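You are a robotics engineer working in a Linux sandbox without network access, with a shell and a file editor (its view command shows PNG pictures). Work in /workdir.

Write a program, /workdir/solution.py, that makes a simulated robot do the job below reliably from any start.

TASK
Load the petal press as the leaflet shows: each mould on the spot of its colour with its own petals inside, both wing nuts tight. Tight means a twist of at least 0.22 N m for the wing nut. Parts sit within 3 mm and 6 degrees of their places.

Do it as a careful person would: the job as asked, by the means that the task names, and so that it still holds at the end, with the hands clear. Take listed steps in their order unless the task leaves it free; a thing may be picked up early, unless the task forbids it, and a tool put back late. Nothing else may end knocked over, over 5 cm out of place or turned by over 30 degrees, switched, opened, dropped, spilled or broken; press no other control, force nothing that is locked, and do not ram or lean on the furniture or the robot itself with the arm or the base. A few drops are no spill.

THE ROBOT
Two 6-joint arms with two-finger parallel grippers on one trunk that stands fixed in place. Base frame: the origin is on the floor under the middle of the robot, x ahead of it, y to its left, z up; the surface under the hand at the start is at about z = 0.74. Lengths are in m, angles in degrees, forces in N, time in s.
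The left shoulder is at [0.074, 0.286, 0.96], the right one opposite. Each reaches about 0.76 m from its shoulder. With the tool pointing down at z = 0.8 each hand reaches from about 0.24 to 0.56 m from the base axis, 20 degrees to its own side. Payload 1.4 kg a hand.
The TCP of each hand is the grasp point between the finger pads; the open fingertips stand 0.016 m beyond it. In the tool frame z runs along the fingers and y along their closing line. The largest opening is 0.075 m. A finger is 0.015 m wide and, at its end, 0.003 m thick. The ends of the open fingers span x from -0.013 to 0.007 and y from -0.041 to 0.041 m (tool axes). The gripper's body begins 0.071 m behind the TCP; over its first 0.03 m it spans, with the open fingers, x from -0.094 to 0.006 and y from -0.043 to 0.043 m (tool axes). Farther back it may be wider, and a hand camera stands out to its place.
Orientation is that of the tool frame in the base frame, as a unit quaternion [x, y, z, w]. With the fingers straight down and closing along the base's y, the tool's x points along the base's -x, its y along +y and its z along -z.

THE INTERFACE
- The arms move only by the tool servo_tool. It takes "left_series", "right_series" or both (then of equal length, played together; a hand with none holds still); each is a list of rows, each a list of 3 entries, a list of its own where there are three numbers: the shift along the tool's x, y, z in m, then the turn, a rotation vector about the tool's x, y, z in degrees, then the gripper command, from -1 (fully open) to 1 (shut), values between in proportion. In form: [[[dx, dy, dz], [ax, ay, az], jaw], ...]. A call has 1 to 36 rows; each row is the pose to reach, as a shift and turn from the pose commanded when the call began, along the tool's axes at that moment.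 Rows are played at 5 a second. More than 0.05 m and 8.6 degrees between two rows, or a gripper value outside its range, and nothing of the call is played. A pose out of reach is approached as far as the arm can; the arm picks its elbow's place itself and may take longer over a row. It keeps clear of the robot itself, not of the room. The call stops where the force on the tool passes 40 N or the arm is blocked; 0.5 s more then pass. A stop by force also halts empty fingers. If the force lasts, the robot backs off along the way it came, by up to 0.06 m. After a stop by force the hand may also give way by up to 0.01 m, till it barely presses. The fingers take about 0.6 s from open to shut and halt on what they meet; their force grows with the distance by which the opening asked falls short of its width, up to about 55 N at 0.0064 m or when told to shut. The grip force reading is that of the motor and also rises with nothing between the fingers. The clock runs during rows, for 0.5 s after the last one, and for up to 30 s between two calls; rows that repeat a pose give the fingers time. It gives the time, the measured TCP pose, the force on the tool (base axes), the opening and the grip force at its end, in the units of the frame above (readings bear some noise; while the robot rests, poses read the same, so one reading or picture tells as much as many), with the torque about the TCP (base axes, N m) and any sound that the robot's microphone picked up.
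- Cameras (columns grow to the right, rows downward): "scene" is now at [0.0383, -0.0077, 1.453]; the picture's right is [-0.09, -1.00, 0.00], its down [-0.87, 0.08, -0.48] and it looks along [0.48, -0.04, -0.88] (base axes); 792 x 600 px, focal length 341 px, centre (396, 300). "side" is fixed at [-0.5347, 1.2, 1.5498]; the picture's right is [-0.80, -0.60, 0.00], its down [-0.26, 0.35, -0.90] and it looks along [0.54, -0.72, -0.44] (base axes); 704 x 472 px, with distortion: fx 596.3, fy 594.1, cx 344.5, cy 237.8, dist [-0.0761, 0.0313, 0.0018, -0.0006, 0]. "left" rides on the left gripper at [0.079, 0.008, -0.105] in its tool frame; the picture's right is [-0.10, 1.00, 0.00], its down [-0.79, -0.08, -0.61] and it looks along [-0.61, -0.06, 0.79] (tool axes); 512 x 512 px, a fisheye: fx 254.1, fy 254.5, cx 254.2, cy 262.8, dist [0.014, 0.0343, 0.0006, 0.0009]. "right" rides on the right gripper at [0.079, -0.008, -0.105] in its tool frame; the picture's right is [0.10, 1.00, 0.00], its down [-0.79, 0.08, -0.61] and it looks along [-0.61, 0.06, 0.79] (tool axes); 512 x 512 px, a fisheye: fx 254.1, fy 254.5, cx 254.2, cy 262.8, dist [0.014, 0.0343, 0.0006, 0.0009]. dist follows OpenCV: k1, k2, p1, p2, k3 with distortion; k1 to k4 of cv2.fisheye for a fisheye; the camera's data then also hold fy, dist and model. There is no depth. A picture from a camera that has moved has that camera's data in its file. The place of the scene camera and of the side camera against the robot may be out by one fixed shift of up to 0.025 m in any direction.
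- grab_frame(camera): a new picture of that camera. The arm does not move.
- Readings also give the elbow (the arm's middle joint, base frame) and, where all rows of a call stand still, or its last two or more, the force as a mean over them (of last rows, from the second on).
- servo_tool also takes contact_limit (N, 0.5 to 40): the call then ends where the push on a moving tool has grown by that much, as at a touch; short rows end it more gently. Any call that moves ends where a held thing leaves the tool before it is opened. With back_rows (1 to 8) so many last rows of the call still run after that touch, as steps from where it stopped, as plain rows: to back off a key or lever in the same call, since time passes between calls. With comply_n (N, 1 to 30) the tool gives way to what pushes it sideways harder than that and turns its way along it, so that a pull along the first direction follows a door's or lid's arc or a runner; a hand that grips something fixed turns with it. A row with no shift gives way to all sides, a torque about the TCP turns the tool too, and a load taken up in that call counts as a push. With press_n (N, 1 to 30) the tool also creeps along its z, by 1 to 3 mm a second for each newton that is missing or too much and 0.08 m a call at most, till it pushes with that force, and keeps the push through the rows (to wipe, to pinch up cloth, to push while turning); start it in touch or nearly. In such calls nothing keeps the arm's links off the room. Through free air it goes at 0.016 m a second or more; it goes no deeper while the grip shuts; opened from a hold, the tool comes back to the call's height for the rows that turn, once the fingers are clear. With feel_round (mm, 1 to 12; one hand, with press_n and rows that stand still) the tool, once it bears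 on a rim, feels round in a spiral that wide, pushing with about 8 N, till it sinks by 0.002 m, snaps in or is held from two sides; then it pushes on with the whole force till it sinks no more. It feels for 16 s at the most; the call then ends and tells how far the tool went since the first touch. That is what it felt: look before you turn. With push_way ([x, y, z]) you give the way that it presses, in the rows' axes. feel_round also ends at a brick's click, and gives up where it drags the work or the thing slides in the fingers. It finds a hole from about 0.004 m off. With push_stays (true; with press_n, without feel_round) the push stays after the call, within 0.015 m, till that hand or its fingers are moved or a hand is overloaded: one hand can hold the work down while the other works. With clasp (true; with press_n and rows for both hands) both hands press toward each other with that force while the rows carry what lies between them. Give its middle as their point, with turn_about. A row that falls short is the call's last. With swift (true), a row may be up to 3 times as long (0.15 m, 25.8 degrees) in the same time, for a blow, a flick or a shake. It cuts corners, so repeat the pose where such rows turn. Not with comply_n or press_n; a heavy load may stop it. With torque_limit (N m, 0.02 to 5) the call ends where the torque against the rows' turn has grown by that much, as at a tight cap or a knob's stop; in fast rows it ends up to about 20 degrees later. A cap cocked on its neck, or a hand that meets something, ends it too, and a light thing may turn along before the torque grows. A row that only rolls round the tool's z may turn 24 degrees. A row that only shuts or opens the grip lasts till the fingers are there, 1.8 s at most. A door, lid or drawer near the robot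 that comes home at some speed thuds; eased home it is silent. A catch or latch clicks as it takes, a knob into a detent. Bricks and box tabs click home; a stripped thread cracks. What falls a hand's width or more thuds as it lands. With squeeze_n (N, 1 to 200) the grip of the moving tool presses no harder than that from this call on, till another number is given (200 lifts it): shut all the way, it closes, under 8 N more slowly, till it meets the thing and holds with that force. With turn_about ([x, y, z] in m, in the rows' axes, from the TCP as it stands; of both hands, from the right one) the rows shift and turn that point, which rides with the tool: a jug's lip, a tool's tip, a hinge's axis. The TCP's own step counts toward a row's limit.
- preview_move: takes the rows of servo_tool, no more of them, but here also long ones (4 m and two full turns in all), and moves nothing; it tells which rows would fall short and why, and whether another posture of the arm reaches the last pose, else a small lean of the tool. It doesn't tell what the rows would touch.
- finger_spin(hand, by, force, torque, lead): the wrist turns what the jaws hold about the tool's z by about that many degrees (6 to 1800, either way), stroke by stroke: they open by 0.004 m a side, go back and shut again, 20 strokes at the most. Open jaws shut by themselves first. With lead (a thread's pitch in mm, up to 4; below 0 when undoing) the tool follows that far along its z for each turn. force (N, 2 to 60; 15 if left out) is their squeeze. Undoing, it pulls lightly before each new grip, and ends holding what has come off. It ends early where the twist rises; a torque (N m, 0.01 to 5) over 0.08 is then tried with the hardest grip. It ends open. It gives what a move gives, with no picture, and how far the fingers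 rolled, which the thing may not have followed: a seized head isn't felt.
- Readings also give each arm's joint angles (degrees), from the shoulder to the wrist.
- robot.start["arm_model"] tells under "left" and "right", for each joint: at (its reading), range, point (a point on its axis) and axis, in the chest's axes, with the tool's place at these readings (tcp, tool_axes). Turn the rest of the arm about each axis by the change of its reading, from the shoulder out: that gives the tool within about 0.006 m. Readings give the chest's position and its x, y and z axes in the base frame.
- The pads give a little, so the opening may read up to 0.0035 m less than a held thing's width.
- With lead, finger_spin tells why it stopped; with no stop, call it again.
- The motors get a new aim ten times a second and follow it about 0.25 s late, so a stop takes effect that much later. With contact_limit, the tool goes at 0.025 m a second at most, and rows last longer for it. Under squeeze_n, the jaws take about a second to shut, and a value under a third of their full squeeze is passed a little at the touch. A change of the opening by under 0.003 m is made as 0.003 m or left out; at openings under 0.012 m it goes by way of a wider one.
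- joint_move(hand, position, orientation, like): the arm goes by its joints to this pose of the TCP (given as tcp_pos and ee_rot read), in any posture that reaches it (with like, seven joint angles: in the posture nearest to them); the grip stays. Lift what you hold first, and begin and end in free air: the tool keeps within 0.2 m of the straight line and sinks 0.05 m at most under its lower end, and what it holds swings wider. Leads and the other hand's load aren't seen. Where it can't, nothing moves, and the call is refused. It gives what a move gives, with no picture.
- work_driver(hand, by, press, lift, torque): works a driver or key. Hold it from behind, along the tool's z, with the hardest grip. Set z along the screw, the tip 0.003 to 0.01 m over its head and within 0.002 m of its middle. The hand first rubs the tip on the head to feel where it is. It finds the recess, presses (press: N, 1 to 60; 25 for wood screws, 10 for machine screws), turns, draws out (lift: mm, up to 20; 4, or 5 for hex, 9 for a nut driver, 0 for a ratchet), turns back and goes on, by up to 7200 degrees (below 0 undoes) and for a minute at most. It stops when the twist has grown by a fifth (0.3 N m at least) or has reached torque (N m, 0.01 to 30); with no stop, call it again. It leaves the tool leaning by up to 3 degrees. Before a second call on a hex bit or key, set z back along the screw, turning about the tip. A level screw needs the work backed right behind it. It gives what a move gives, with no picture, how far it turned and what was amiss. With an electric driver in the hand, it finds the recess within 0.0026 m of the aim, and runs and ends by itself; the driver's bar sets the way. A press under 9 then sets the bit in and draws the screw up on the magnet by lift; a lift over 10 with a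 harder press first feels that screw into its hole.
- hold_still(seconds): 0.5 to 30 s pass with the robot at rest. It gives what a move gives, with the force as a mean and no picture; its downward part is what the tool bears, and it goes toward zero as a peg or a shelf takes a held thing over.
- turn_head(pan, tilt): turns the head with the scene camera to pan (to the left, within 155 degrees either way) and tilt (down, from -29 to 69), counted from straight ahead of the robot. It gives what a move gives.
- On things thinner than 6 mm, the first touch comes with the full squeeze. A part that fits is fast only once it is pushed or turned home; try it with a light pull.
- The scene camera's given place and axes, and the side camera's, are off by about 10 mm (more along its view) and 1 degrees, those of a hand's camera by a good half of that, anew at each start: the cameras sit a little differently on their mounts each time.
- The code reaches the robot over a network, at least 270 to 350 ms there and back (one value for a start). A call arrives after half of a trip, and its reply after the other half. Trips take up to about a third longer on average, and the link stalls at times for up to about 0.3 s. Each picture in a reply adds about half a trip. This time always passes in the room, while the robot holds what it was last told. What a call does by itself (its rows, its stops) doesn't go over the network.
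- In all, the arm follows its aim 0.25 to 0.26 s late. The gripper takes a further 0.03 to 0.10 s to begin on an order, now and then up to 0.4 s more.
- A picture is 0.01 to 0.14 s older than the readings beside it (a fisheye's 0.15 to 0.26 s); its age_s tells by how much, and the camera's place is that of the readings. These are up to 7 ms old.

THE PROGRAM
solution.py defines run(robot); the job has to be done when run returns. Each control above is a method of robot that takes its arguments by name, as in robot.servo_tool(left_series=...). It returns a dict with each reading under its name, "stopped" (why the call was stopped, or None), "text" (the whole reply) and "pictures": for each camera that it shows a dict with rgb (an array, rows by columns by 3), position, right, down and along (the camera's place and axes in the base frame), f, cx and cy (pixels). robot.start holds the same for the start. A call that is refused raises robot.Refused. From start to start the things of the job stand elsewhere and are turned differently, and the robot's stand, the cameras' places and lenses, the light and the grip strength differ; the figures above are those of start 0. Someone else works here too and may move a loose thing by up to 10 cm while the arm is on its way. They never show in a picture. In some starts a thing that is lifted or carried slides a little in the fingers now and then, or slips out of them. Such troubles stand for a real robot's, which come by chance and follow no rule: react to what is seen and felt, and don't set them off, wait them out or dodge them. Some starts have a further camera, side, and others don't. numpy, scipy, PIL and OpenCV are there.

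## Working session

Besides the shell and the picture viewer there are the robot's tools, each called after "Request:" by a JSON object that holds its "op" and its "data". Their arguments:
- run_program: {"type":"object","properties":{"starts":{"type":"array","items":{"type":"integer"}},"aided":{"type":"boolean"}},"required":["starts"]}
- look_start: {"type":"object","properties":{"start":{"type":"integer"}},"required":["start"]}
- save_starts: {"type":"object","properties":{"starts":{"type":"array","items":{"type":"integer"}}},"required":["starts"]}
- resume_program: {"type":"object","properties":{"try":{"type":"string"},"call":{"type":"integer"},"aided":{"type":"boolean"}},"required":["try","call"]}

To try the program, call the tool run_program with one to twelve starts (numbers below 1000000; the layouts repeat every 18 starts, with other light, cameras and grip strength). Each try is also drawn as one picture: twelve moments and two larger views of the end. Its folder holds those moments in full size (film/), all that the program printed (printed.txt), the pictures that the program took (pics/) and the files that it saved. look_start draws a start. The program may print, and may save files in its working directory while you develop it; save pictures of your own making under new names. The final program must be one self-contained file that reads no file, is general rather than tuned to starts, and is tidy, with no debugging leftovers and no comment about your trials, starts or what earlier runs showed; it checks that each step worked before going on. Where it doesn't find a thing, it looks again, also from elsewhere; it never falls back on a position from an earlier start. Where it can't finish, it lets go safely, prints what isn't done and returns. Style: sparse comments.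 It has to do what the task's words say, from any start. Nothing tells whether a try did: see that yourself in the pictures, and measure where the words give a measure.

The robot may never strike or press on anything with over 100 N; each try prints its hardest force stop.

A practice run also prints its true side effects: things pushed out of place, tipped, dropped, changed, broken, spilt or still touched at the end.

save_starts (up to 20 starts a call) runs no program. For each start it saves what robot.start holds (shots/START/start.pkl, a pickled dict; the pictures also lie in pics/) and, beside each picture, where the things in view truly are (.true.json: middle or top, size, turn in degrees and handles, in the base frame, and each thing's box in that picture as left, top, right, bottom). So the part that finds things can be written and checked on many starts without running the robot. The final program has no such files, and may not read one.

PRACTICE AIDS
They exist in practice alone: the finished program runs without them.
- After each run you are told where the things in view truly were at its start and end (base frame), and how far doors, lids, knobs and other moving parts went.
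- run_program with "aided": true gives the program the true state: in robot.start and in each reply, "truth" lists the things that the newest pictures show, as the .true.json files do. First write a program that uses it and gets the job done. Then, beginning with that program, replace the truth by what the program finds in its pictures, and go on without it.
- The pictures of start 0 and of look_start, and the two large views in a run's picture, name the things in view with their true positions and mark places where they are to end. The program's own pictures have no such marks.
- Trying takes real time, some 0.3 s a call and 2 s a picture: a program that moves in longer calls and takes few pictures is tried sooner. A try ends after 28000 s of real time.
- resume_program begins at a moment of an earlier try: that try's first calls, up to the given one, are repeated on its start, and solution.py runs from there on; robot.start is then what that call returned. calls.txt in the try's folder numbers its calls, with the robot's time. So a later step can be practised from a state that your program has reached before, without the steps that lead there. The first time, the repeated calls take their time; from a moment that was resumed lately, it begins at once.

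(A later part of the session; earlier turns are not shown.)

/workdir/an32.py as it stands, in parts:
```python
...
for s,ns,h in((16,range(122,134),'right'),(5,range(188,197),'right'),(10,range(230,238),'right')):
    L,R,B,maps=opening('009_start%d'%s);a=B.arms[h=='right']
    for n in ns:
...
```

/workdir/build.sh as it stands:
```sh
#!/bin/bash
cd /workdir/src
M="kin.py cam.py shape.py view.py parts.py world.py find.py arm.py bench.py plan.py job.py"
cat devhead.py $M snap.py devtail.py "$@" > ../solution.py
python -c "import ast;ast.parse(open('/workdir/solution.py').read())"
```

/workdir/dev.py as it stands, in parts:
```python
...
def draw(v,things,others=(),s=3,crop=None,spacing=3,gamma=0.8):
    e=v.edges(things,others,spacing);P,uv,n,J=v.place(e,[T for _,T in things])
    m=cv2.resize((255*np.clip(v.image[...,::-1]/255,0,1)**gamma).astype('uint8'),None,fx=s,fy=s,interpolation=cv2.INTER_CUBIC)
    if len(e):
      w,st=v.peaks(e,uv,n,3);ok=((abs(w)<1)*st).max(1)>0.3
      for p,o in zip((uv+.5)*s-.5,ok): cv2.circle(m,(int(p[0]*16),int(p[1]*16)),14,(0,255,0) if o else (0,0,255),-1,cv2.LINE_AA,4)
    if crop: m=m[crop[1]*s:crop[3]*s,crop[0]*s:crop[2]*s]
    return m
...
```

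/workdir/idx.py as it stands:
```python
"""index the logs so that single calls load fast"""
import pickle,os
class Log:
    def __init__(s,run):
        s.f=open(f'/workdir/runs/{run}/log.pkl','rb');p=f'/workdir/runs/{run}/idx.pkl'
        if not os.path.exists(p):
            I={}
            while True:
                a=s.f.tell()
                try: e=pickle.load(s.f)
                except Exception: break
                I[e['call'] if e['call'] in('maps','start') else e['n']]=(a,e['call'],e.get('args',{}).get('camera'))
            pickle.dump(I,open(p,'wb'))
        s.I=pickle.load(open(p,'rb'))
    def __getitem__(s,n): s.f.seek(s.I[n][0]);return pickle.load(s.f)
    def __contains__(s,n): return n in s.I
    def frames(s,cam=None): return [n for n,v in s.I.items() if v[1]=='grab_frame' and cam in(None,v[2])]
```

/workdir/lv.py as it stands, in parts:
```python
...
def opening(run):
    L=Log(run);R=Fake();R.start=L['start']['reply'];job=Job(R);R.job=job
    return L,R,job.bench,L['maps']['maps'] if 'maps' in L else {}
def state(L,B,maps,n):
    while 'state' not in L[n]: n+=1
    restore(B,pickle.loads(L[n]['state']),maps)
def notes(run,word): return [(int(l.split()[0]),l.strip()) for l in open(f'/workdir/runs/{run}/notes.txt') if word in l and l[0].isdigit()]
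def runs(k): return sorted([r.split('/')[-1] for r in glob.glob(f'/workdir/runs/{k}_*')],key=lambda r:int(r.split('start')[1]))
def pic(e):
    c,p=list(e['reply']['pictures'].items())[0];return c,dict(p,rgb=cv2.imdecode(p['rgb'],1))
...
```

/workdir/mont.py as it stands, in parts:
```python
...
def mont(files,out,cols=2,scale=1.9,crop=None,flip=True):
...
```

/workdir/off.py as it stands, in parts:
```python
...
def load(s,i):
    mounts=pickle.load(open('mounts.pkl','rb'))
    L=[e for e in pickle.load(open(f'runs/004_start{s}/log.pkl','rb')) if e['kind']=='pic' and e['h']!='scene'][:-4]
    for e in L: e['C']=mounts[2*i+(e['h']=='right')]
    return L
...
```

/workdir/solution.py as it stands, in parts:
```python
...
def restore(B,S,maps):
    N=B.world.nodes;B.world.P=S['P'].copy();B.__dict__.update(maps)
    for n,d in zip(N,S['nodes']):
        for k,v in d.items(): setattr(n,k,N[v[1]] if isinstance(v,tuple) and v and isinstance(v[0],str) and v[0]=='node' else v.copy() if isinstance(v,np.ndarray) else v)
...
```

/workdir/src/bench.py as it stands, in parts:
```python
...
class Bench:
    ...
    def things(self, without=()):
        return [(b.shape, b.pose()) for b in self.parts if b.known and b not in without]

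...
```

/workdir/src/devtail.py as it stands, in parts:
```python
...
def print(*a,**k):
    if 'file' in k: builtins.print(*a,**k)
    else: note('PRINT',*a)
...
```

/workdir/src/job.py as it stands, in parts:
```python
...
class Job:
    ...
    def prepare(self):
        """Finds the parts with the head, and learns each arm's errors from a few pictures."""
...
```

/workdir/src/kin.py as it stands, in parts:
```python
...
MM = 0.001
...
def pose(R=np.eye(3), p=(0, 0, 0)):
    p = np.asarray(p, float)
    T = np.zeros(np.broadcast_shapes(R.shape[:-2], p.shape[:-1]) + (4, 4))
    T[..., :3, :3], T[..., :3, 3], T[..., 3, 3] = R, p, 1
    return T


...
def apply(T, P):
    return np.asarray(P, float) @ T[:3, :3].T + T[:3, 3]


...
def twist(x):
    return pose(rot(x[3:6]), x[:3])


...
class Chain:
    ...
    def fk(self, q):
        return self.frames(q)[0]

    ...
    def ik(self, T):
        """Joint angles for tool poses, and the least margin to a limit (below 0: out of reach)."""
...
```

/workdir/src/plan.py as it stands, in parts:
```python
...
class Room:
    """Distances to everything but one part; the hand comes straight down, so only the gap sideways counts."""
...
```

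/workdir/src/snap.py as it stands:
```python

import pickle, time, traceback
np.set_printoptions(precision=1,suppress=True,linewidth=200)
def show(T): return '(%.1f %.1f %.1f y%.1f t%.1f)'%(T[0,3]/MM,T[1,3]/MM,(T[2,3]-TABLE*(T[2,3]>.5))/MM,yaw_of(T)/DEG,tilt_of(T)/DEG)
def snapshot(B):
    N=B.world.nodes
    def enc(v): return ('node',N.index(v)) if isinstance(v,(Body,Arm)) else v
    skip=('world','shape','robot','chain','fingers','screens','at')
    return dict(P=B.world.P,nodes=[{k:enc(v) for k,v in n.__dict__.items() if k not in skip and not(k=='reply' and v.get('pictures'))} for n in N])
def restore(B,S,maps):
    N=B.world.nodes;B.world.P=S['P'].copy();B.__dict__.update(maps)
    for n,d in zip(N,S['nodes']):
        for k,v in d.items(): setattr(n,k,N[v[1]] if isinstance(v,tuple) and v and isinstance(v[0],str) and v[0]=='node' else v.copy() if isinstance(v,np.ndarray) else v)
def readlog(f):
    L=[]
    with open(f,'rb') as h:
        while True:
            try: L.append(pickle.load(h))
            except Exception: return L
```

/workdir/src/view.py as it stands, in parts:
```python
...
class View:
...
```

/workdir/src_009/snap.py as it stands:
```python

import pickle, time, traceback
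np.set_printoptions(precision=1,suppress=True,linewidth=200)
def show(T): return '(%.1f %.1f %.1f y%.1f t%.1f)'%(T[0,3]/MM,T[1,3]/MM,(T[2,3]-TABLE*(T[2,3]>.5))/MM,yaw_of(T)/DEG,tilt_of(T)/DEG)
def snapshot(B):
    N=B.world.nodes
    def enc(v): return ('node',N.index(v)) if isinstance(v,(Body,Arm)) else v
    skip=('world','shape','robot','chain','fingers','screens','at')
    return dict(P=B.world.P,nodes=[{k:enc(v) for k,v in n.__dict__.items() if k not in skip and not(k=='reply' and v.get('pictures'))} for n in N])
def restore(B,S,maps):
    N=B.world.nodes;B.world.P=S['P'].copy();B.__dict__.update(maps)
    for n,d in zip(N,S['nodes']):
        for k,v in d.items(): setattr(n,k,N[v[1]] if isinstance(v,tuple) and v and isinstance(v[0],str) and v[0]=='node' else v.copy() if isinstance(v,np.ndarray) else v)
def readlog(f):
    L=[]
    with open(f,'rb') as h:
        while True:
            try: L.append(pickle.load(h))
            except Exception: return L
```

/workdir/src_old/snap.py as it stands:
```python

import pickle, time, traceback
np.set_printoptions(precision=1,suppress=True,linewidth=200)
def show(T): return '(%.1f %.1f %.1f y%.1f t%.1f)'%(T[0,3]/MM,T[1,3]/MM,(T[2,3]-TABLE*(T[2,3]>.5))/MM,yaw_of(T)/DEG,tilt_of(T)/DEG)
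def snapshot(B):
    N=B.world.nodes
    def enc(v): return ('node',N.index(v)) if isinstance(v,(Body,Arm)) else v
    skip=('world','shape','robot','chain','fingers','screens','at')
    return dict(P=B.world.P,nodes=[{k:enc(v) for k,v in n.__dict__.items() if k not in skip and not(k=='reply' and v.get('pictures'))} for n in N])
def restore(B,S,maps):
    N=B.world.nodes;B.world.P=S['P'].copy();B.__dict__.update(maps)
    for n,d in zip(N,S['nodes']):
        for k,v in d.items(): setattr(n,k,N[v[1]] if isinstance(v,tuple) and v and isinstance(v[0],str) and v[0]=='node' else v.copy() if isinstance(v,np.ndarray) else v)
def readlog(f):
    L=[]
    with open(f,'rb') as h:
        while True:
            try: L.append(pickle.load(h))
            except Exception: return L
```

View /workdir/a.png

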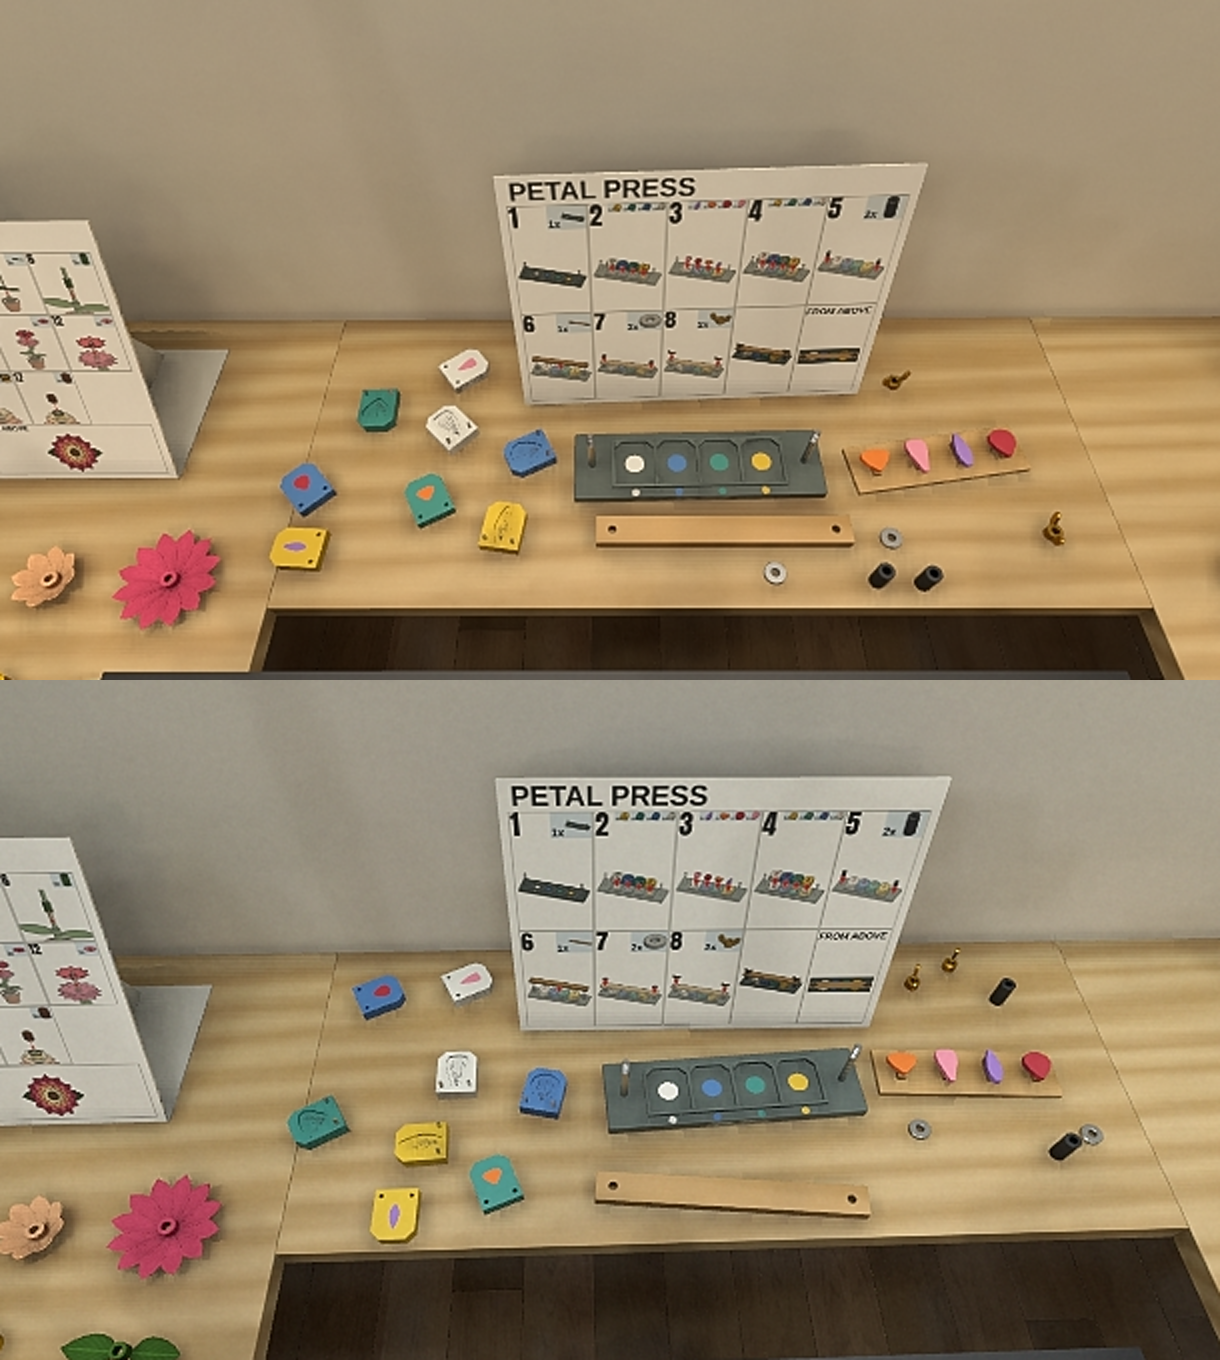

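```bash
cd /workdir && grep -H -E "(lid|bar) does not go|held thing l|(mould|lid|petals) is not where" runs/009_*/notes.txt | sed -E 's/runs.009_start//; s/.notes.txt//; s/PRINT//' | cut -c1-110 | grep -v TEXT; echo; grep -h "PECK clamp" runs/009_*/notes.txt | cut -c1-120 | sed 's/PECK clamp bar//; s/  */ /g' | awk '{print}' | head -70
```

```text
0:65 t162  teal lower mould is not where it was
0:311 t690  the right arm stopped: stopped in row 7 (right hand): the held thing left the tool; the commanded 
0:319 t703  teal lid is not where it was
10:54 t137  yellow lower mould is not where it was
10:255 t599  yellow lower mould is not where it was
10:505 t1112  white lid is not where it was
10:994 t2261  clamp bar does not go in
10:1222 t2729  clamp bar does not go in
15:197 t429  purple petals is not where it was
15:231 t500  orange petals is not where it was
15:250 t530  yellow lid is not where it was
16:48 t124  the left arm stopped: stopped in row 5 (left hand): the held thing left the tool; the commanded po
16:56 t138  white lower mould is not where it was
17:209 t484  orange petals is not where it was
17:834 t1866  the right arm stopped: stopped in row 6 (right hand): the held thing left the tool; the commande
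3:20 t70  blue lower mould is not where it was
3:198 t465  pink petals is not where it was
3:528 t1157  white lid is not where it was
5:113 t282  yellow lower mould is not where it was
5:221 t537  red petals is not where it was
6:147 t355  teal lower mould is not where it was
6:494 t1059  white lid does not go in
8:131 t285  orange petals is not where it was
8:201 t446  purple petals is not where it was
8:290 t683  pink petals is not where it was
9:382 t882  white lid is not where it was

604 t1343 0 -0.62 [ 3.2 0.6 33.4] [-0.3 -0.9 0.2] aim [0. 0.] 0.93 [-19.9 -0.2 21.5]
608 t1353 1 14.69 [-1.2 0. 19.9] [-0. -0. -0.2] aim [-0. 0.] 0.99 [-20. -0.1 22.2]
942 t2139 0 3.32 [-1.2 -0.1 29. ] [-0.6 1.1 -0.3] aim [0. 0.] 0.82 [-18.1 0.2 18.2]
946 t2148 1 0.67 [ 2. 0.2 33.1] [-0.4 -0.4 0.2] aim [-0. 0.] 0.86 [-18.2 0.2 18.1]
950 t2158 2 2.91 [-1. -0.9 27.9] [-0.5 1.8 -0.2] aim [ 0. -0.5] 0.83 [-18. 0.1 18.3]
954 t2167 3 2.53 [-1. -0.4 30. ] [-0.7 1. 0. ] aim [0.5 0.6] 0.81 [-17.8 0.1 18.3]
958 t2176 4 2.55 [-1. -1.2 28.4] [-0.6 1.8 -0. ] aim [-0.9 -0.2] 0.82 [-17.6 -0. 18.5]
962 t2185 5 -0.13 [ 4.2 0.5 33.5] [-0.3 -0.6 0.2] aim [ 0.9 -0.6] 0.94 [-17.6 -0. 18.5]
966 t2195 6 2.46 [-1. -0.4 28.7] [-0.8 1.7 -0.1] aim [-0.3 1.2] 0.88 [-17.4 -0. 18.5]
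970 t2204 7 2.71 [ 0.5 -1.6 27.3] [-0.8 2.2 0.1] aim [-0.6 -1.2] 0.86 [-17.1 -0.1 18.8]
974 t2214 8 -0.76 [ 2.4 0.5 33.8] [-0.7 -0.7 0.1] aim [1.4 0.5] 0.96 [-17. -0.1 19.2]
978 t2223 9 2.57 [-0.7 -0.8 29.5] [-0.9 1.2 -0.1] aim [-1.4 0.6] 0.93 [-16.9 -0.1 19.1]
982 t2232 10 2.62 [-0.5 -1. 28.9] [-0.6 1.5 -0. ] aim [ 0.7 -1.5] 0.97 [-16.7 -0.2 19.4]
986 t2242 11 0.87 [ 1.3 1.4 32.6] [-0.7 -0.5 -0. ] aim [0.5 1.7] 0.93 [-16.4 -0.2 20.2]
990 t2251 12 2.53 [-0.6 -1. 30. ] [-0.9 0.9 0. ] aim [-1.6 -0.9] 0.97 [-16.4 -0.2 19.9]
994 t2261 13 2.77 [ 0.1 0. 28. ] [-0.8 1.8 0.1] aim [ 1.9 -0.4] 0.94 [-16.2 -0.2 20. ]
1019 t2306 0 8.5 [ 2.7 0.3 22. ] [0.3 2.1 0.3] aim [0. 0.] 0.55 [-19.7 -0.1 20.8]
1043 t2352 0 8.65 [ 2.9 0.1 24.1] [0.3 0.9 0.4] aim [0. 0.] 0.51 [-18.1 0.1 19.6]
1067 t2400 0 10.44 [ 2.1 -0.2 23.9] [0.3 0.1 0.3] aim [0. 0.] 0.53 [-18.4 0. 19.9]
1091 t2447 0 10.03 [ 2.1 -0.3 24. ] [0.5 0.2 0.4] aim [0. 0.] 0.53 [-18.8 0.1 20. ]
1115 t2494 0 5.08 [ 2.6 -0.7 23.4] [0.3 3. 0.3] aim [0. 0.] 0.6 [-18.9 -0. 21.1]
1119 t2503 1 7.55 [ 2.9 -0.5 21.9] [0.1 2.6 0.4] aim [-0. 0.] 0.58 [-18.3 -0.1 22.5]
1143 t2551 0 7.37 [ 2.2 -0.4 23. ] [0.3 2.1 0.3] aim [0. 0.] 0.58 [-18.4 -0.1 19.7]
1170 t2603 0 4.06 [ 1.3 -0.9 17.8] [0.4 6.4 0.4] aim [0. 0.] 0.93 [-13.6 -0.2 27.1]
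1174 t2614 1 2.69 [-3.4 -2.5 31. ] [-0.5 -0.4 0.1] aim [-0. 0.] 0.94 [-13.8 -0.1 27.2]
1178 t2624 2 2.56 [-0.4 0. 31.3] [-0.2 -0.3 -0.1] aim [ 0. -0.5] 0.92 [-14. -0.1 27.1]
1182 t2634 3 2.94 [-0.2 1. 30.9] [-0.1 -0.3 -0.1] aim [0.5 0.6] 0.9 [-14.1 -0.1 27.1]
1186 t2643 4 3.94 [ 0.4 0.3 30.2] [-0. -0.2 -0.2] aim [-0.9 -0.2] 0.92 [-14.1 -0.1 27.2]
1190 t2653 5 4.87 [ 1.2 -0.2 27.8] [ 0.1 1. -0.1] aim [ 0.9 -0.6] 0.88 [-13.9 -0.1 27.3]
1194 t2663 6 2.7 [-0.4 1.1 30.9] [-0. -0.5 -0.2] aim [-0.3 1.2] 0.9 [-13.8 -0.1 27.3]
1198 t2672 7 4.52 [ 1. -0.5 28.6] [-0.1 0.8 0.1] aim [-0.6 -1.2] 0.93 [-13.7 -0. 27.3]
1202 t2682 8 4.62 [ 1. 0.7 28. ] [-0.2 1. -0.1] aim [1.4 0.5] 0.93 [-13.4 -0. 27.5]
1206 t2691 9 2.3 [-0.3 0.2 31.2] [-0.2 -0.5 0.1] aim [-1.4 0.6] 0.93 [-13.4 0. 27.6]
1210 t2700 10 2.63 [ 0.8 -2.2 31. ] [-0.4 -0.5 -0.1] aim [ 0.7 -1.5] 0.94 [-13.3 0. 27.6]
1214 t2710 11 2.64 [ 0.6 2. 31.1] [-0.2 -0.4 0.1] aim [0.5 1.7] 0.87 [-13.3 0.1 27.6]
1218 t2719 12 2.64 [-1. -0.9 31.2] [-0.3 -0.3 0.1] aim [-1.6 -0.9] 0.93 [-13.4 0.1 27.5]
1222 t2729 13 2.95 [ 0.9 -1. 30.9] [-0.2 -0.3 -0.1] aim [ 1.9 -0.4] 0.91 [-13.4 0.1 27.3]
654 t1527 0 13.28 [ 0.1 0.8 21.1] [ 0.2 -0.1 -0.1] aim [0. 0.] 0.98 [-22. 0.2 19.1]
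666 t1592 0 14.51 [-1. -0.3 19.6] [0.1 0.2 0.1] aim [0. 0.] 0.92 [-40.7 0.1 31. ]
634 t1330 0 13.97 [-0.7 0.9 20.4] [ 0.1 0.1 -0.2] aim [0. 0.] 0.99 [-21.3 0. 18.8]
955 t2090 0 14.51 [-0.6 0.8 19.7] [ 0.1 0.2 -0.1] aim [0. 0.] 0.98 [-19.9 0.1 19.3]
979 t2136 0 13.56 [ 0.1 0.5 20.6] [-0. -0.2 -0.1] aim [0. 0.] 0.99 [-21. 0.2 19. ]
1003 t2181 0 16.2 [-0.8 0.2 17.9] [ 0.2 0.2 -0.1] aim [0. 0.] 0.99 [-20.2 0.1 20. ]
1027 t2226 0 14.97 [-0.1 -0.1 19.2] [ 0. 0.2 -0.1] aim [0. 0.] 0.87 [-20.8 0.1 20.9]
1054 t2276 0 -1.23 [ 2.1 -1.2 33.5] [-0.8 -1.1 0.3] aim [0. 0.] 0.94 [-21.5 -0. 16.2]
1058 t2285 1 14.71 [-1.1 0.1 19. ] [ 0.1 0.4 -0.2] aim [-0. 0.] 1.0 [-21.6 0.1 16.3]
1085 t2337 0 -1.91 [ 2.9 -1.5 33.9] [-0.8 -1.2 -0.1] aim [0. 0.] 0.98 [-21.1 0. 19.5]
1089 t2346 1 12.19 [-0.3 -0.4 21.9] [-0.2 0.2 -0.1] aim [-0. 0.] 0.99 [-21.2 0. 19.8]
1113 t2392 0 13.03 [-0.4 0. 20.5] [-0.1 0.5 -0.2] aim [0. 0.] 0.98 [-20.1 -0.1 20.4]
1137 t2438 0 13.16 [ 0.1 0.1 20.7] [ 0.1 0.3 -0. ] aim [0. 0.] 1.0 [-20.9 0.2 20.4]
859 t1922 0 10.46 [ 0.6 0.4 23.8] [-0.1 -0.2 -0.2] aim [0. 0.] 0.97 [-20.3 0.2 19.2]
880 t1963 0 10.68 [ 0. 0.1 23.3] [-0. -0.3 -0.1] aim [0. 0.] 0.98 [-22.8 0.2 20.2]
901 t2005 0 1.08 [ 1.3 -1.8 32.2] [-0.8 -0.6 0.1] aim [0. 0.] 0.98 [-21.6 -0. 20.3]
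905 t2015 1 12.22 [-1.5 0.4 22.2] [-0.4 0. -0.1] aim [-0. 0.] 0.94 [-21.7 -0. 20.4]
926 t2057 0 12.88 [-0.3 0.4 21.6] [ 0.1 0.1 -0.1] aim [0. 0.] 0.98 [-22. 0.2 20.1]
950 t2103 0 0.91 [ 2. -0.3 32.4] [-0.7 -0.6 0.2] aim [0. 0.] 0.95 [-20.6 -0. 19.5]
954 t2112 1 14.63 [-1.7 0.4 19.9] [-0.1 -0. -0.1] aim [-0. 0.] 0.98 [-20.7 0. 19.4]
975 t2154 0 0.9 [ 1. -0.4 32.4] [-0.5 -0.6 0.1] aim [0. 0.] 0.98 [-21.7 0.1 20.3]
979 t2164 1 12.56 [-0.4 0.6 21.6] [ 0. -0.2 -0. ] aim [-0. 0.] 0.99 [-21.7 0.2 20.3]
1000 t2205 0 -0.39 [ 2.1 0.2 33. ] [-0.3 -1. 0.3] aim [0. 0.] 0.94 [-20.7 -0.2 21.4]
1004 t2214 1 12.84 [-1.2 -0. 21.6] [-0.1 -0. -0.2] aim [-0. 0.] 0.96 [-20.8 -0.2 21.6]
654 t1474 0 10.88 [-0. 0.1 23. ] [ 0.1 -0.4 -0. ] aim [0. 0.] 0.9 [-22.3 0.1 16.9]
783 t1743 0 17.18 [-0.6 0.5 16.5] [ 0.1 0.5 -0.2] aim [0. 0.] 0.99 [-21.5 0. 22. ]
909 t1890 0 13.12 [-0.1 0.6 21.1] [-0.1 -0.2 -0.1] aim [0. 0.] 0.87 [-21.2 0.1 19.1]
561 t1295 0 13.69 [-0.2 -0.8 20.6] [-0.1 0.2 0.1] aim [0. 0.] 0.87 [-20.6 0.2 19.1]
```

```bash
cd /workdir && cat > an31.py <<'E'
from lv import *
ims=[]
for s,n in[(0,65),(10,54),(10,255),(10,505),(15,197),(15,250),(3,20),(3,528),(5,113),(6,147),(9,382),(10,942)]:
    r='009_start%d'%s;L,R,B,maps=opening(r)
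    c,p=pic(L[n]);v=View(p);restore(B,pickle.loads(L[n]['state']),maps);a=B.arms[c=='right'];v.pose=a.camera.pose()
    m=np.ascontiguousarray(draw(v,B.things(),[(sh,nd.pose()) for sh,nd in a.screens],1,(80,80,430,400),spacing=5));cv2.putText(m,'%d %d'%(s,n),(5,18),0,0.6,(0,255,255),2);ims.append(m)
    N=[l for k,l in notes(r,'PLAN') if k<=n][-1];print(s,n,N[:60],'|',[l for k,l in notes(r,'track') if k==n][0][-70:])
mont(ims,'a.png',4,1,flip=False)
E
python an31.py; for k in "0 306 312" "16 42 49" "17 828 835"; do set -- $k; awk -v a=$2 -v b=$3 '$1>=a && $1<=b' runs/009_start$1/notes.txt | grep -v -E "rest|track|TEXT" | cut -c1-130; done; grep -E "^[0-9]+ t[0-9]+ RESULT clamp" runs/009_*/notes.txt | grep False | cut -c10-150 | head
```

```text
0 65 62 t151 PLAN teal lower mould left 23 54.0 3.0 True (486.6 2 | 5 t162 track left camera 0.98 missed: [('teal lower mould', 104, 0.0)]
10 54 37 t98 PLAN yellow lower mould left 0 44.0 5.1 False (404.1  | .89 missed: [('teal lid', 113, 0.0), ('yellow lower mould', 91, 0.14)]
10 255 252 t584 PLAN yellow lower mould left 0 44.0 5.1 False (400. |  t599 track left camera 0.9 missed: [('yellow lower mould', 78, 0.04)]
10 505 503 t1106 PLAN white lid left 36 44.0 6.5 True (625.7 152.6  | 0.07), ('white lower mould', 44, 0.2), ('blue lower mould', 32, 0.07)]
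15 197 163 t359 PLAN purple petals right 0 43.0 1.1 True (469.2 -52 | 197 t429 track right camera 0.9 missed: [('purple petals', 58, 0.12)]
15 250 248 t509 PLAN yellow lid right 8 54.0 1.3 True (376.6 29.0 0 | 250 t530 track right camera 0.88 missed: [('yellow lid', 134, 0.0)]
3 20 17 t54 PLAN blue lower mould right 0 54.0 1.1 True (404.6 27 |  t70 track right camera 0.89 missed: [('blue lower mould', 105, 0.01)]
3 528 526 t1151 PLAN white lid right 0 54.0 1.1 True (402.8 -83.8  | 528 t1157 track right camera 0.92 missed: [('white lid', 59, 0.41)]
5 113 109 t266 PLAN yellow lower mould right 30 54.0 4.4 True (480 | 82 track right camera 0.93 missed: [('yellow lower mould', 111, 0.04)]
6 147 144 t341 PLAN teal lower mould left 0 44.0 5.2 False (497.3  | 47 t355 track left camera 0.98 missed: [('teal lower mould', 88, 0.0)]
9 382 380 t876 PLAN white lid left -20 54.0 3.0 True (291.5 188.2  | 382 t882 track left camera 0.87 missed: [('white lid', 111, 0.0)]
10 942 925 t2104 PLAN clamp bar right 0 32.0 1.2 True (338.2 -141.7 | 942 t2139 track right camera 0.88 missed: [('teal lid', 33, 0.35)]
308 t683 pick teal lid off [0.5 0.2 0.7] [-0.  -0.   0.1] support 0.92
309 t686 width 53.0 54.0 32.8
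310 t686 took teal lid [ 0.2  0.4 20. ] 0.93
311 t690 PRINT the right arm stopped: stopped in row 7 (right hand): the held thing left the tool; the commanded pose is now the m
42 t114 pick white lower mould off [-1.6 -0.8 -2.2] [-0.1 -0.1  0.1] support 0.93
45 t119 pick white lower mould off [-0.6 -0.2 -1.1] [ 0.1 -0.  -0.1] support 0.94
46 t122 width 53.0 54.0 34.7
47 t122 took white lower mould [ 6.3  0.1 23.7] 0.83
48 t124 PRINT the left arm stopped: stopped in row 5 (left hand): the held thing left the tool; the commanded pose is now the meas
828 t1856 pick clamp bar off [-0.1  2.8 -1.8] [ 0.1  0.  -0.1] support 1.0
831 t1860 pick clamp bar off [-0.8  0.6 -0.1] [-0.1  0.1 -0.2] support 1.0
832 t1862 width 31.4 32.0 56.1
833 t1862 took clamp bar [-21.2   0.3  18.9] 0.96
834 t1866 PRINT the right arm stopped: stopped in row 6 (right hand): the held thing left the tool; the commanded pose is now the 
start10/notes.txt:1023 t2314 RESULT clamp bar True False [ 1.4 -0.2 18.3] [-0.1  6.1 -0.1] support 0.89
start10/notes.txt:1047 t2361 RESULT clamp bar True False [ 1.3 -1.3 18.7] [-0.6  5.8  0.2] support 0.91
start10/notes.txt:1071 t2408 RESULT clamp bar True False [ 1.2 -0.7 19.2] [-0.2  5.5 -0.3] support 0.82
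start10/notes.txt:1095 t2456 RESULT clamp bar True False [ 1.1 -1.1 17.9] [-0.3  6.1 -0.2] support 0.88
start10/notes.txt:1123 t2512 RESULT clamp bar True False [ 1.6 -1.4 18.7] [-0.6  5.6  0.2] support 0.91
start10/notes.txt:1147 t2559 RESULT clamp bar True False [ 1.2 -2.1 18.5] [-0.9  5.8  0.1] support 0.89
start16/notes.txt:959 t2098 RESULT clamp bar True False [-0.3  0.   4.9] [-0.4  2.8 -0. ] support 0.96
start16/notes.txt:983 t2144 RESULT clamp bar True False [-0.2 -0.6  2.9] [-0.5  2.2 -0.2] support 0.91
start16/notes.txt:1007 t2189 RESULT clamp bar True False [-0.3 -1.   2.3] [-0.9  2.3 -0.2] support 0.91
start16/notes.txt:1031 t2234 RESULT clamp bar True False [-0.3 -1.1  2.5] [-0.8  2.2 -0.2] support 0.88
```

View /workdir/a.png

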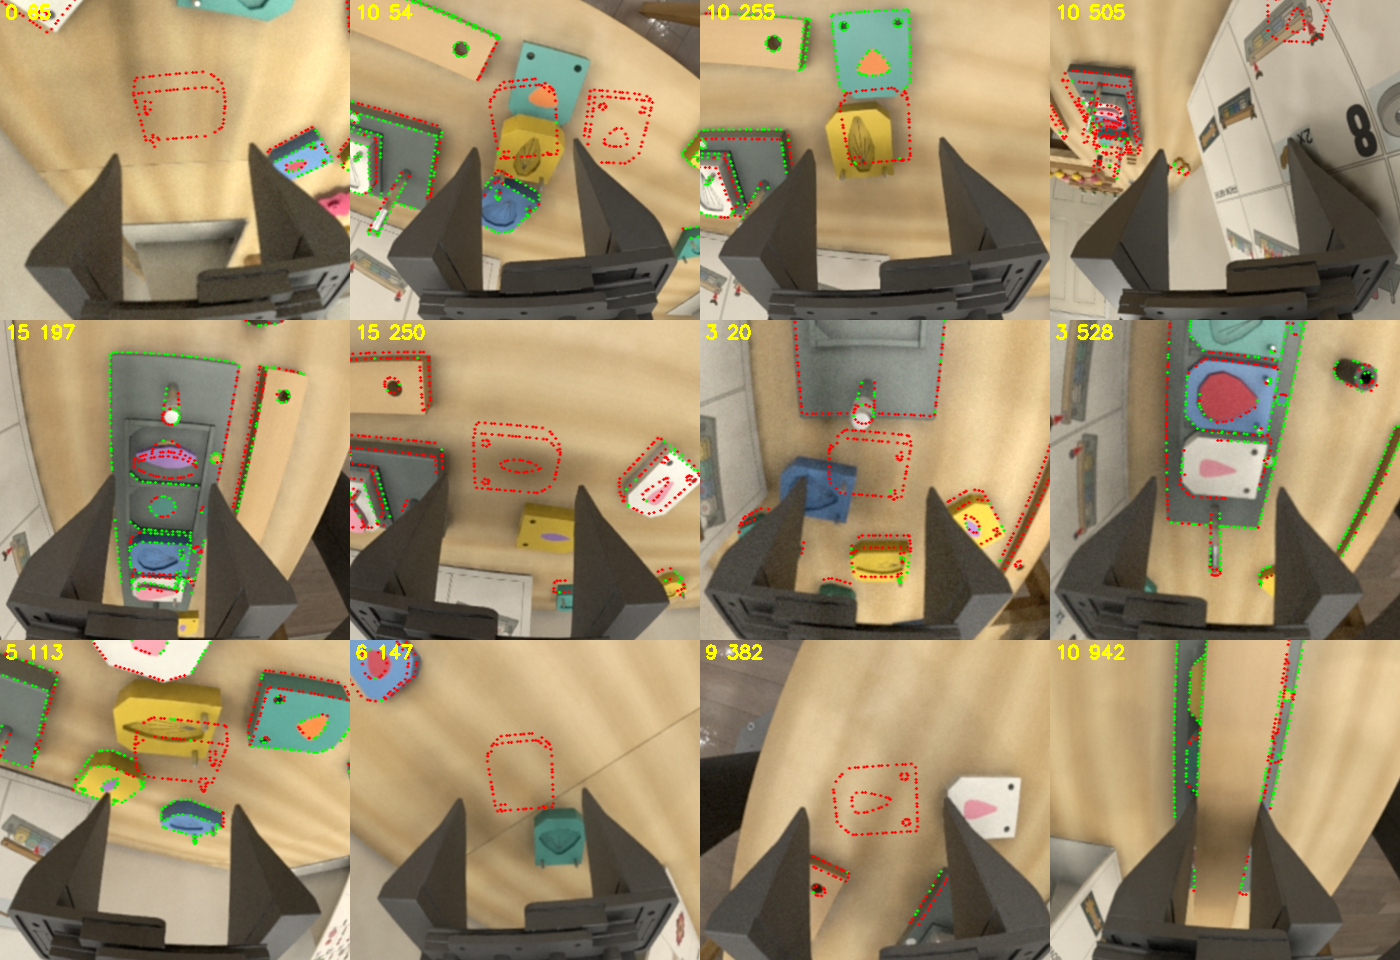

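```bash
cd /workdir && grep -H -B3 "the grip on" runs/009_*/notes.txt | grep -E "pick|width" | sed -E 's/runs.009_start//; s/.notes.txt//; s/  */ /g' | cut -c1-100 | head -30; grep -h " width " runs/009_*/notes.txt | awk '{k=$5; n[k]++; d=$4-$5; a[k]=a[k]" "sprintf("%.1f",d)} END{for(k in n) print k": "substr(a[k],1,110)}'; python - <<'E'
import json,glob,numpy as np
D={}
for s in range(18):
    for f in glob.glob(f'shots/{s}/pics/*.true.json'):
        t=json.load(open(f));t=t if isinstance(t,list) else t.get('things',t)
        for o in t: D.setdefault(o['name'],{})[s]=o.get('centre') or o.get('top')
b=D['petal press base']
for k,v in D.items():
    P=np.array([p for p in v.values() if p]);Q=np.array([np.array(p)-b[s] for s,p in v.items() if p and s in b])
    if len(P) and len(Q): print(k[:22].ljust(22),len(P),P.min(0)[:2],P.max(0)[:2],'rel',Q.min(0)[:2].round(2),Q.max(0)[:2].round(2))
E
```

```text
14-538 t1257 pick sleeve 1 off [-5.2 -6.6 57. ] [0.8 0.8 0.2] support 0.72
14-539 t1260 width 0.0 18.0 37.7
14-555 t1305 pick sleeve 1 off [-4.6 -8.2 53.3] [ 0.6 -0. -0.6] support 0.7
14-556 t1308 width 0.0 18.0 39.9
14-572 t1350 pick sleeve 1 off [-4.2 -9.8 50.2] [ 0.6 0.1 -0.8] support 0.74
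14-573 t1354 width 0.0 18.0 38.0
14-589 t1396 pick sleeve 1 off [-6.4 -8.8 51.9] [ 0.5 -0. -0.6] support 0.76
14-590 t1399 width 0.0 18.0 42.2
16-1177 t2503 pick nut 1 off [0.5 0.9 0.5] [-0. 0.1 -0.2] support 0.78
16-1178 t2506 width 0.0 16.0 42.3
17-300 t686 pick red petals off [ 1.6 -0.1 -0.3] [-0. 0.5 -0.2] support 0.67
17-301 t693 width 35.8 31.0 7.8
17-709 t1534 pick teal lid off [ -3.3 2.8 -10.8] [-0.6 -0.2 -0.1] support 0.0
17-710 t1536 width 63.0 54.0 33.7
8-219 t486 pick red petals off [-3.1 -1.9 -2.4] [ 0.1 -0.4 -0. ] support 1.0
8-220 t490 width 43.8 31.0 3.6
8-230 t516 pick red petals off [0.1 0.5 1. ] [ 0.1 0.1 -0.1] support 0.94
8-231 t524 width 35.8 31.0 7.4
8-241 t551 pick red petals off [ 1.4 -0.9 0.6] [-0.2 0.1 1. ] support 0.68
8-242 t558 width 36.0 31.0 5.0
8-255 t590 pick red petals off [-0.4 -0.3 -0.5] [-0. -0.2 0.2] support 0.75
8-256 t598 width 35.8 31.0 8.3
8-308 t724 pick red petals off [ 0.5 -0.4 0.8] [ 0. -0.2 0.3] support 0.75
8-309 t731 width 36.2 31.0 6.7
44.0:  -1.1 -0.7 -0.7 -0.8 -0.8 -0.8 -0.7 -0.9 -1.1 -1.0 -1.0 -0.6 -1.0 -1.0 -0.5 -0.7 -0.7 -0.8 -0.8 -1.0
32.0:  -0.8 -0.9 -0.6 -0.6 -0.6 -0.9 -0.6 -0.6 -0.6 -0.8 -0.8 -0.8 -0.7 -0.7 -0.7 -0.7 -0.7 -0.7 -0.7 -0.7 -0.6 -0.6
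18.0:  -1.5 -1.5 -1.4 -1.7 -1.7 -1.7 -2.5 -1.4 -2.1 -1.4 -2.1 -1.4 -1.4 -1.7 -1.7 -1.7 -18.0 -18.0 -18.0 -18.0 -1.5 
54.0:  -0.5 -0.8 -0.8 -0.8 -1.0 -1.0 -1.0 -1.0 -1.0 -1.0 -1.0 -0.8 -1.0 -1.0 -1.0 -1.0 -0.7 -0.7 -0.7 -0.7 -0.7 -0.7
42.0:  -0.4 -0.6
16.0:  -0.2 -0.4 -0.4 -0.4 -0.4 -0.4 -0.4 -0.4 -0.4 -0.4 -0.4 -0.4 0.0 -0.4 -0.4 -0.4 -0.1 -0.1 -0.1 -0.1 -0.1 -0.1 
37.5:  -0.5 -0.8 -0.8 -0.5 -0.5 -0.5 -0.8 -0.8 -0.5 -0.6 -0.3 -0.6 -0.6 -0.6 -0.3 -0.6 -0.6 -0.6 -0.3 -0.3 -0.3 -0.3
43.0:  -0.6 -0.4 -0.5 -0.4
24.0:  -1.1 -0.8 -0.6 -0.6 -1.0 -0.9 -0.9 -0.4 -0.8 -0.8 -0.8
23.5:  -2.2 -0.6 -2.3 -1.1 -1.1 -0.7 -0.7 -0.8 -0.8 -2.4 -2.4 -2.2 -1.1 -1.0 -1.4 -2.4 -2.4
31.0:  -0.6 -0.7 -1.0 -0.6 -0.6 4.8 -0.9 -0.6 -0.6 -0.6 12.8 4.8 5.0 4.8 5.2 -0.9
17.0:  -0.7 -0.7 -0.7 -0.8
27.0:  -0.4 -0.6 -0.4 -0.4
petal press base       18 [ 0.381 -0.184] [0.561 0.042] rel [0. 0.] [0. 0.]
white lower mould      18 [0.306 0.038] [0.69  0.453] rel [-0.16  0.21] [0.18 0.46]
cosmos petal stack     18 [ 0.303 -0.473] [ 0.544 -0.213] rel [-0.1  -0.36] [ 0.08 -0.24]
white mould lid        18 [ 0.249 -0.231] [0.636 0.352] rel [-0.17 -0.08] [0.16 0.45]
blue lower mould       18 [ 0.279 -0.164] [0.573 0.323] rel [-0.14  0.  ] [0.15 0.34]
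rose petal stack       18 [ 0.333 -0.576] [ 0.554 -0.317] rel [-0.07 -0.46] [ 0.04 -0.35]
blue mould lid         18 [0.235 0.15 ] [0.619 0.494] rel [-0.17  0.3 ] [0.15 0.48]
teal lower mould       18 [0.395 0.125] [0.667 0.455] rel [-0.11  0.29] [0.16 0.46]
poppy petal stack      18 [ 0.291 -0.423] [ 0.55  -0.161] rel [-0.11 -0.31] [ 0.1  -0.19]
teal mould lid         18 [0.234 0.094] [0.655 0.425] rel [-0.18  0.18] [0.18 0.47]
yellow lower mould     18 [0.245 0.116] [0.696 0.361] rel [-0.16  0.19] [0.19 0.46]
lily petal stack       18 [ 0.318 -0.525] [ 0.542 -0.265] rel [-0.08 -0.41] [ 0.06 -0.29]
yellow mould lid       18 [0.235 0.03 ] [0.607 0.459] rel [-0.17  0.2 ] [0.15 0.49]
clamp bar              18 [ 0.234 -0.195] [0.465 0.053] rel [-0.17 -0.13] [-0.08  0.17]
stop sleeve            18 [ 0.248 -0.601] [0.659 0.063] rel [-0.17 -0.45] [0.15 0.08]
thick washer           18 [ 0.218 -0.599] [ 0.481 -0.019] rel [-0.18 -0.45] [-0.04  0.16]
```

```bash
cd /workdir && grep -h -E "TEXT|REFUSED" runs/009_*/notes.txt runs/008_*/notes.txt | sed -E 's/^[0-9]+ t[0-9]+ //; s/[0-9.]+/N/g' | cut -c1-260 | sort | uniq -c | sort -rn | head -20; grep -H -E "REFUSED|itself|out of reach" runs/009_*/notes.txt | cut -c10-230 | head -8; cat src/cam.py | head -40; grep -n "def \|^[A-Z]" src/shape.py | cut -c1-150
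```

```text
   4910 TEXT servo_tool ['hardest press of base, trunk or arm so far: N N', 'stops so far: N']
    446 TEXT servo_tool ['hardest press of base, trunk or arm so far: N N', 'stops so far: N, the hardest at N N']
     55 TEXT servo_tool ['stops so far: N, the hardest at N N']
     39 TEXT servo_tool ['the right forearm leant on something, up to N N', 'hardest press of base, trunk or arm so far: N N']
     32 TEXT joint_move ['hardest press of base, trunk or arm so far: N N', 'stops so far: N']
     28 TEXT servo_tool ['the left forearm leant on something, up to N N', 'hardest press of base, trunk or arm so far: N N', 'stops so far: N', 'stopped in row N (left hand): the arm was blocked (forearm on something outside); the commanded pose is now the measured o
     25 TEXT servo_tool ['the right forearm leant on something, up to N N', 'hardest press of base, trunk or arm so far: N N', 'stops so far: N']
     25 TEXT servo_tool ['the left forearm leant on something, up to N N', 'hardest press of base, trunk or arm so far: N N', 'stops so far: N']
     14 TEXT servo_tool ['the left forearm leant on something, up to N N', 'hardest press of base, trunk or arm so far: N N', 'stops so far: N', 'stopped in row N (left hand): the arm was blocked; the commanded pose is now the measured one']
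     14 TEXT joint_move ['the left forearm leant on something, up to N N', 'hardest press of base, trunk or arm so far: N N', 'stops so far: N']
     13 TEXT servo_tool ['the left forearm leant on something, up to N N', 'stops so far: N', 'stopped in row N (left hand): the arm was blocked; the commanded pose is now the measured one']
     13 TEXT joint_move ['stops so far: N, the hardest at N N']
     11 TEXT servo_tool ['stops so far: N']
     11 TEXT joint_move ['stops so far: N']
     10 TEXT servo_tool ['the right forearm leant on something, up to N N']
     10 TEXT servo_tool ['stops so far: N, the hardest at N N', 'stopped in row N (left hand): the force on the tool passed its limit at N N (the readings are from after the stop); the commanded pose is now the measured one']
      8 TEXT servo_tool ['the left forearm leant on something, up to N N', 'hardest press of base, trunk or arm so far: N N', 'stops so far: N, the hardest at N N']
      5 TEXT servo_tool ['the left forearm leant on something, up to N N', 'stops so far: N']
      4 TEXT servo_tool ['the right forearm leant on something, up to N N', 'hardest press of base, trunk or arm so far: N N', 'stops so far: N', 'stopped in row N (right hand): the arm was blocked (forearm on something outside); the commanded pose is now the measured
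      4 TEXT servo_tool ['the left forearm leant on something, up to N N', 'stops so far: N, the hardest at N N']
start8/notes.txt:326 t768 TEXT servo_tool ["right hand out of reach, approached as far as the arm can: row 5 (row 5: the arm would meet the robot's body; short by 0.005 m and 1.0 degrees)", 'hardest press of base, trunk o
start8/notes.txt:329 t771 TEXT servo_tool ["right hand out of reach, approached as far as the arm can: row 1 (row 1: the arm would meet the robot's body; short by 0.006 m and 0.0 degrees)", 'hardest press of base, trunk o
start8/notes.txt:331 t774 TEXT servo_tool ["right hand out of reach, approached as far as the arm can: row 4 (row 4: the arm would meet the robot's body; short by 0.005 m and 0.0 degrees)", 'hardest press of base, trunk o
start8/notes.txt:331 t774 REFUSED joint_move it found no way there; nothing moved
start9/notes.txt:516 t1205 TEXT servo_tool ["left hand out of reach, approached as far as the arm can: row 29 (row 29: the arm would meet the robot's body; short by 0.003 m and 2.0 degrees)"]


class Lens:
    def __init__(self, picture):
        self.f = np.array([picture["f"], picture.get("fy", picture["f"])])
        self.c = np.array([picture["cx"], picture["cy"]]) - 0.5
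        self.k = np.array(picture["dist"]) if picture.get("model") == "fisheye" else None
        self.size = np.array(picture["rgb"].shape[1::-1])

    def bent(self, t):
        s = t * t
        return t * (1 + s * (self.k[0] + s * (self.k[1] + s * (self.k[2] + s * self.k[3]))))

    def project(self, P):
        if self.k is None:
            return P[..., :2] / np.maximum(P[..., 2:], 1e-3) * self.f + self.c
        r = np.sqrt(P[..., 0] ** 2 + P[..., 1] ** 2) + 1e-9
        return P[..., :2] * (self.bent(np.arctan2(r, P[..., 2])) / r)[..., None] * self.f + self.c

    def rays(self, uv):
        xy = (np.asarray(uv, float) - self.c) / self.f
        r = norm(xy)[..., None] + 1e-9
        grid = np.linspace(0, 1.6, 400)
        t = np.arctan(r) if self.k is None else np.interp(r, self.bent(grid), grid)
        return np.concatenate([xy / r * np.sin(t), np.cos(t)], -1)

    def slopes(self, P):
        uv = self.project(P)
        return uv, np.stack([(self.project(P + 1e-6 * e) - uv) * 1e6 for e in np.eye(3)], -1)

    def shows(self, uv, border=4):
        inside = ((uv > border) & (uv < self.size - 1 - border)).all(-1)
        return inside if self.k is None else inside & (norm((uv - self.c) / self.f) < 1.10)


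def camera_pose(picture):
    u, _, vt = np.linalg.svd(np.array([picture["right"], picture["down"], picture["along"]]).T)
    return pose(u @ vt, picture["position"])
5:PAINTS = {
11:PAINT = {name: i for i, name in enumerate(PAINTS)}
12:COLOURS = np.array(list(PAINTS.values()), np.float32)
13:SHINY = np.isin(np.arange(len(PAINTS)), [PAINT["steel"], PAINT["brass"]])
16:def circle(r, x=0.0, y=0.0, n=20):
22:def rectangle(x0, x1, y0, y1):
26:def mirrored(half):
31:def at(outline, z):
35:def prism(outline, z0, z1):
43:    def __init__(self):
46:    def line(self, a, b, sides, paints, smooth):
51:    def solid(self, points, paint, seen=True):
70:    def mark(self, outline, z, paint, ground, up=1):
77:    def done(self):
94:    def gap(self, P):
```

```bash
cd /workdir && cat > an32.py <<'E'
from lv import *
for s,n,row in[(8,326,5),(8,331,4),(9,516,29)]:
    r='009_start%d'%s;L,R,B,maps=opening(r);state(L,B,maps,n);e=L[n];k=[k for k in e['args'] if 'series' in k][0];a=B.arms[k[0]=='r']
    x=e['args'][k][row-1];T=a.chain.fk(a.goal)@twist(np.r_[x[0],np.radians(x[1])]);P=apply(T,Room.POINTS);i=(P[:,0]-Room.RADII).argmin()
    print(s,n,a.name,T[:3,3],T[:3,2],np.degrees(a.chain.ik(T)[0]),'nearest',P[i],Room.POINTS[i],Room.RADII[i],a.theta[a.ROOT]/MM)
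# closest approaches without complaint
for r in runs('009'):
    L,R,B,maps=opening(r);m=(9,)
    for n,l in notes(r,' pick '):
        state(L,B,maps,n);a=B.arms[L[n]['args']['camera']=='right'];P=apply(a.chain.fk(a.q),Room.POINTS);i=(P[:,0]-Room.RADII).argmin();m=min(m,(round(P[i,0]-Room.RADII[i],3),n,list(P[i].round(2))))
    print(r,m[0],m[1],np.array(m[2]))
E
python an32.py; grep -h "hardest press" runs/009_start0/notes.txt | sed -E 's/.*(hardest press[^,]*,[^,]*).*/\1/' | uniq -c | head; ls runs | cut -d_ -f1 | uniq -c; ls runs | grep -E "^00[678]" | tr '\n' ' '
```

```text
8 326 right [0.2 0.2 0.8] [-0.2  0.3 -0.9] [ 67.6  54.6  66.7  46.9 -20.  -51.8] nearest [0.2 0.2 0.9] [-0.1  0.  -0.1] 0.011 [3.3 5.3 2.8]
8 331 right [0.2 0.2 0.8] [-0.3  0.4 -0.9] [ 67.2  54.6  70.1  41.1 -22.1 -53.1] nearest [0.2 0.2 0.9] [-0.1  0.  -0.1] 0.011 [4.4 5.6 3. ]
9 516 left [0.2 0.  0.8] [-0.  0. -1.] [-62.2  31.6 105.1  44.9   0.9  12.2] nearest [0.2 0.  0.9] [ 0.  -0.  -0.1] 0.011 [ 1.3  2.1 -0.7]
009_start0 0.178 549 [ 0.2 -0.3  0.9]
009_start3 0.168 697 [ 0.2 -0.5  0.9]
009_start5 0.181 981 [0.2 0.6 0.9]
009_start6 0.234 102 [0.2 0.3 0.9]
009_start8 0.278 143 [ 0.3 -0.4  0.9]
009_start9 0.161 521 [0.2 0.1 0.9]
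009_start10 0.232 283 [0.2 0.1 0.9]
009_start12 0.179 61 [0.2 0.2 0.9]
009_start14 0.223 54 [0.2 0.5 0.9]
009_start15 0.166 48 [ 0.2 -0.2  0.9]
009_start16 0.244 1177 [ 0.3 -0.3  0.9]
009_start17 0.159 1090 [ 0.2 -0.5  0.9]
      1 002
      1 003
      6 004
      2 005
      1 006
      2 007
      6 008
     12 009
006_start8 007_start0 007_start9 008_start0 008_start13 008_start3 008_start4 008_start5 008_start6 
```

```bash
cd /workdir && sed -i 's/^from lv import \*/from lv import *\nnp.set_printoptions(precision=3)/' an32.py && python an32.py | head -3; cat > src/x3.py <<'E'
def main(job): job.prepare()
E
./build.sh x3.py
```

```text
8 326 right [0.227 0.17  0.794] [-0.243  0.307 -0.92 ] [ 67.628  54.642  66.698  46.898 -19.978 -51.827] nearest [0.173 0.194 0.901] [-0.086  0.038 -0.078] 0.011 [3.334 5.307 2.814]
8 331 right [0.228 0.177 0.782] [-0.258  0.356 -0.898] [ 67.195  54.644  70.064  41.059 -22.072 -53.111] nearest [0.175 0.193 0.891] [-0.086  0.038 -0.078] 0.011 [4.398 5.555 2.997]
9 516 left [0.216 0.02  0.809] [-0.025  0.016 -1.   ] [-62.153  31.558 105.077  44.875   0.852  12.245] nearest [0.175 0.006 0.915] [ 0.    -0.045 -0.105] 0.011 [ 1.326  2.05  -0.713]
```

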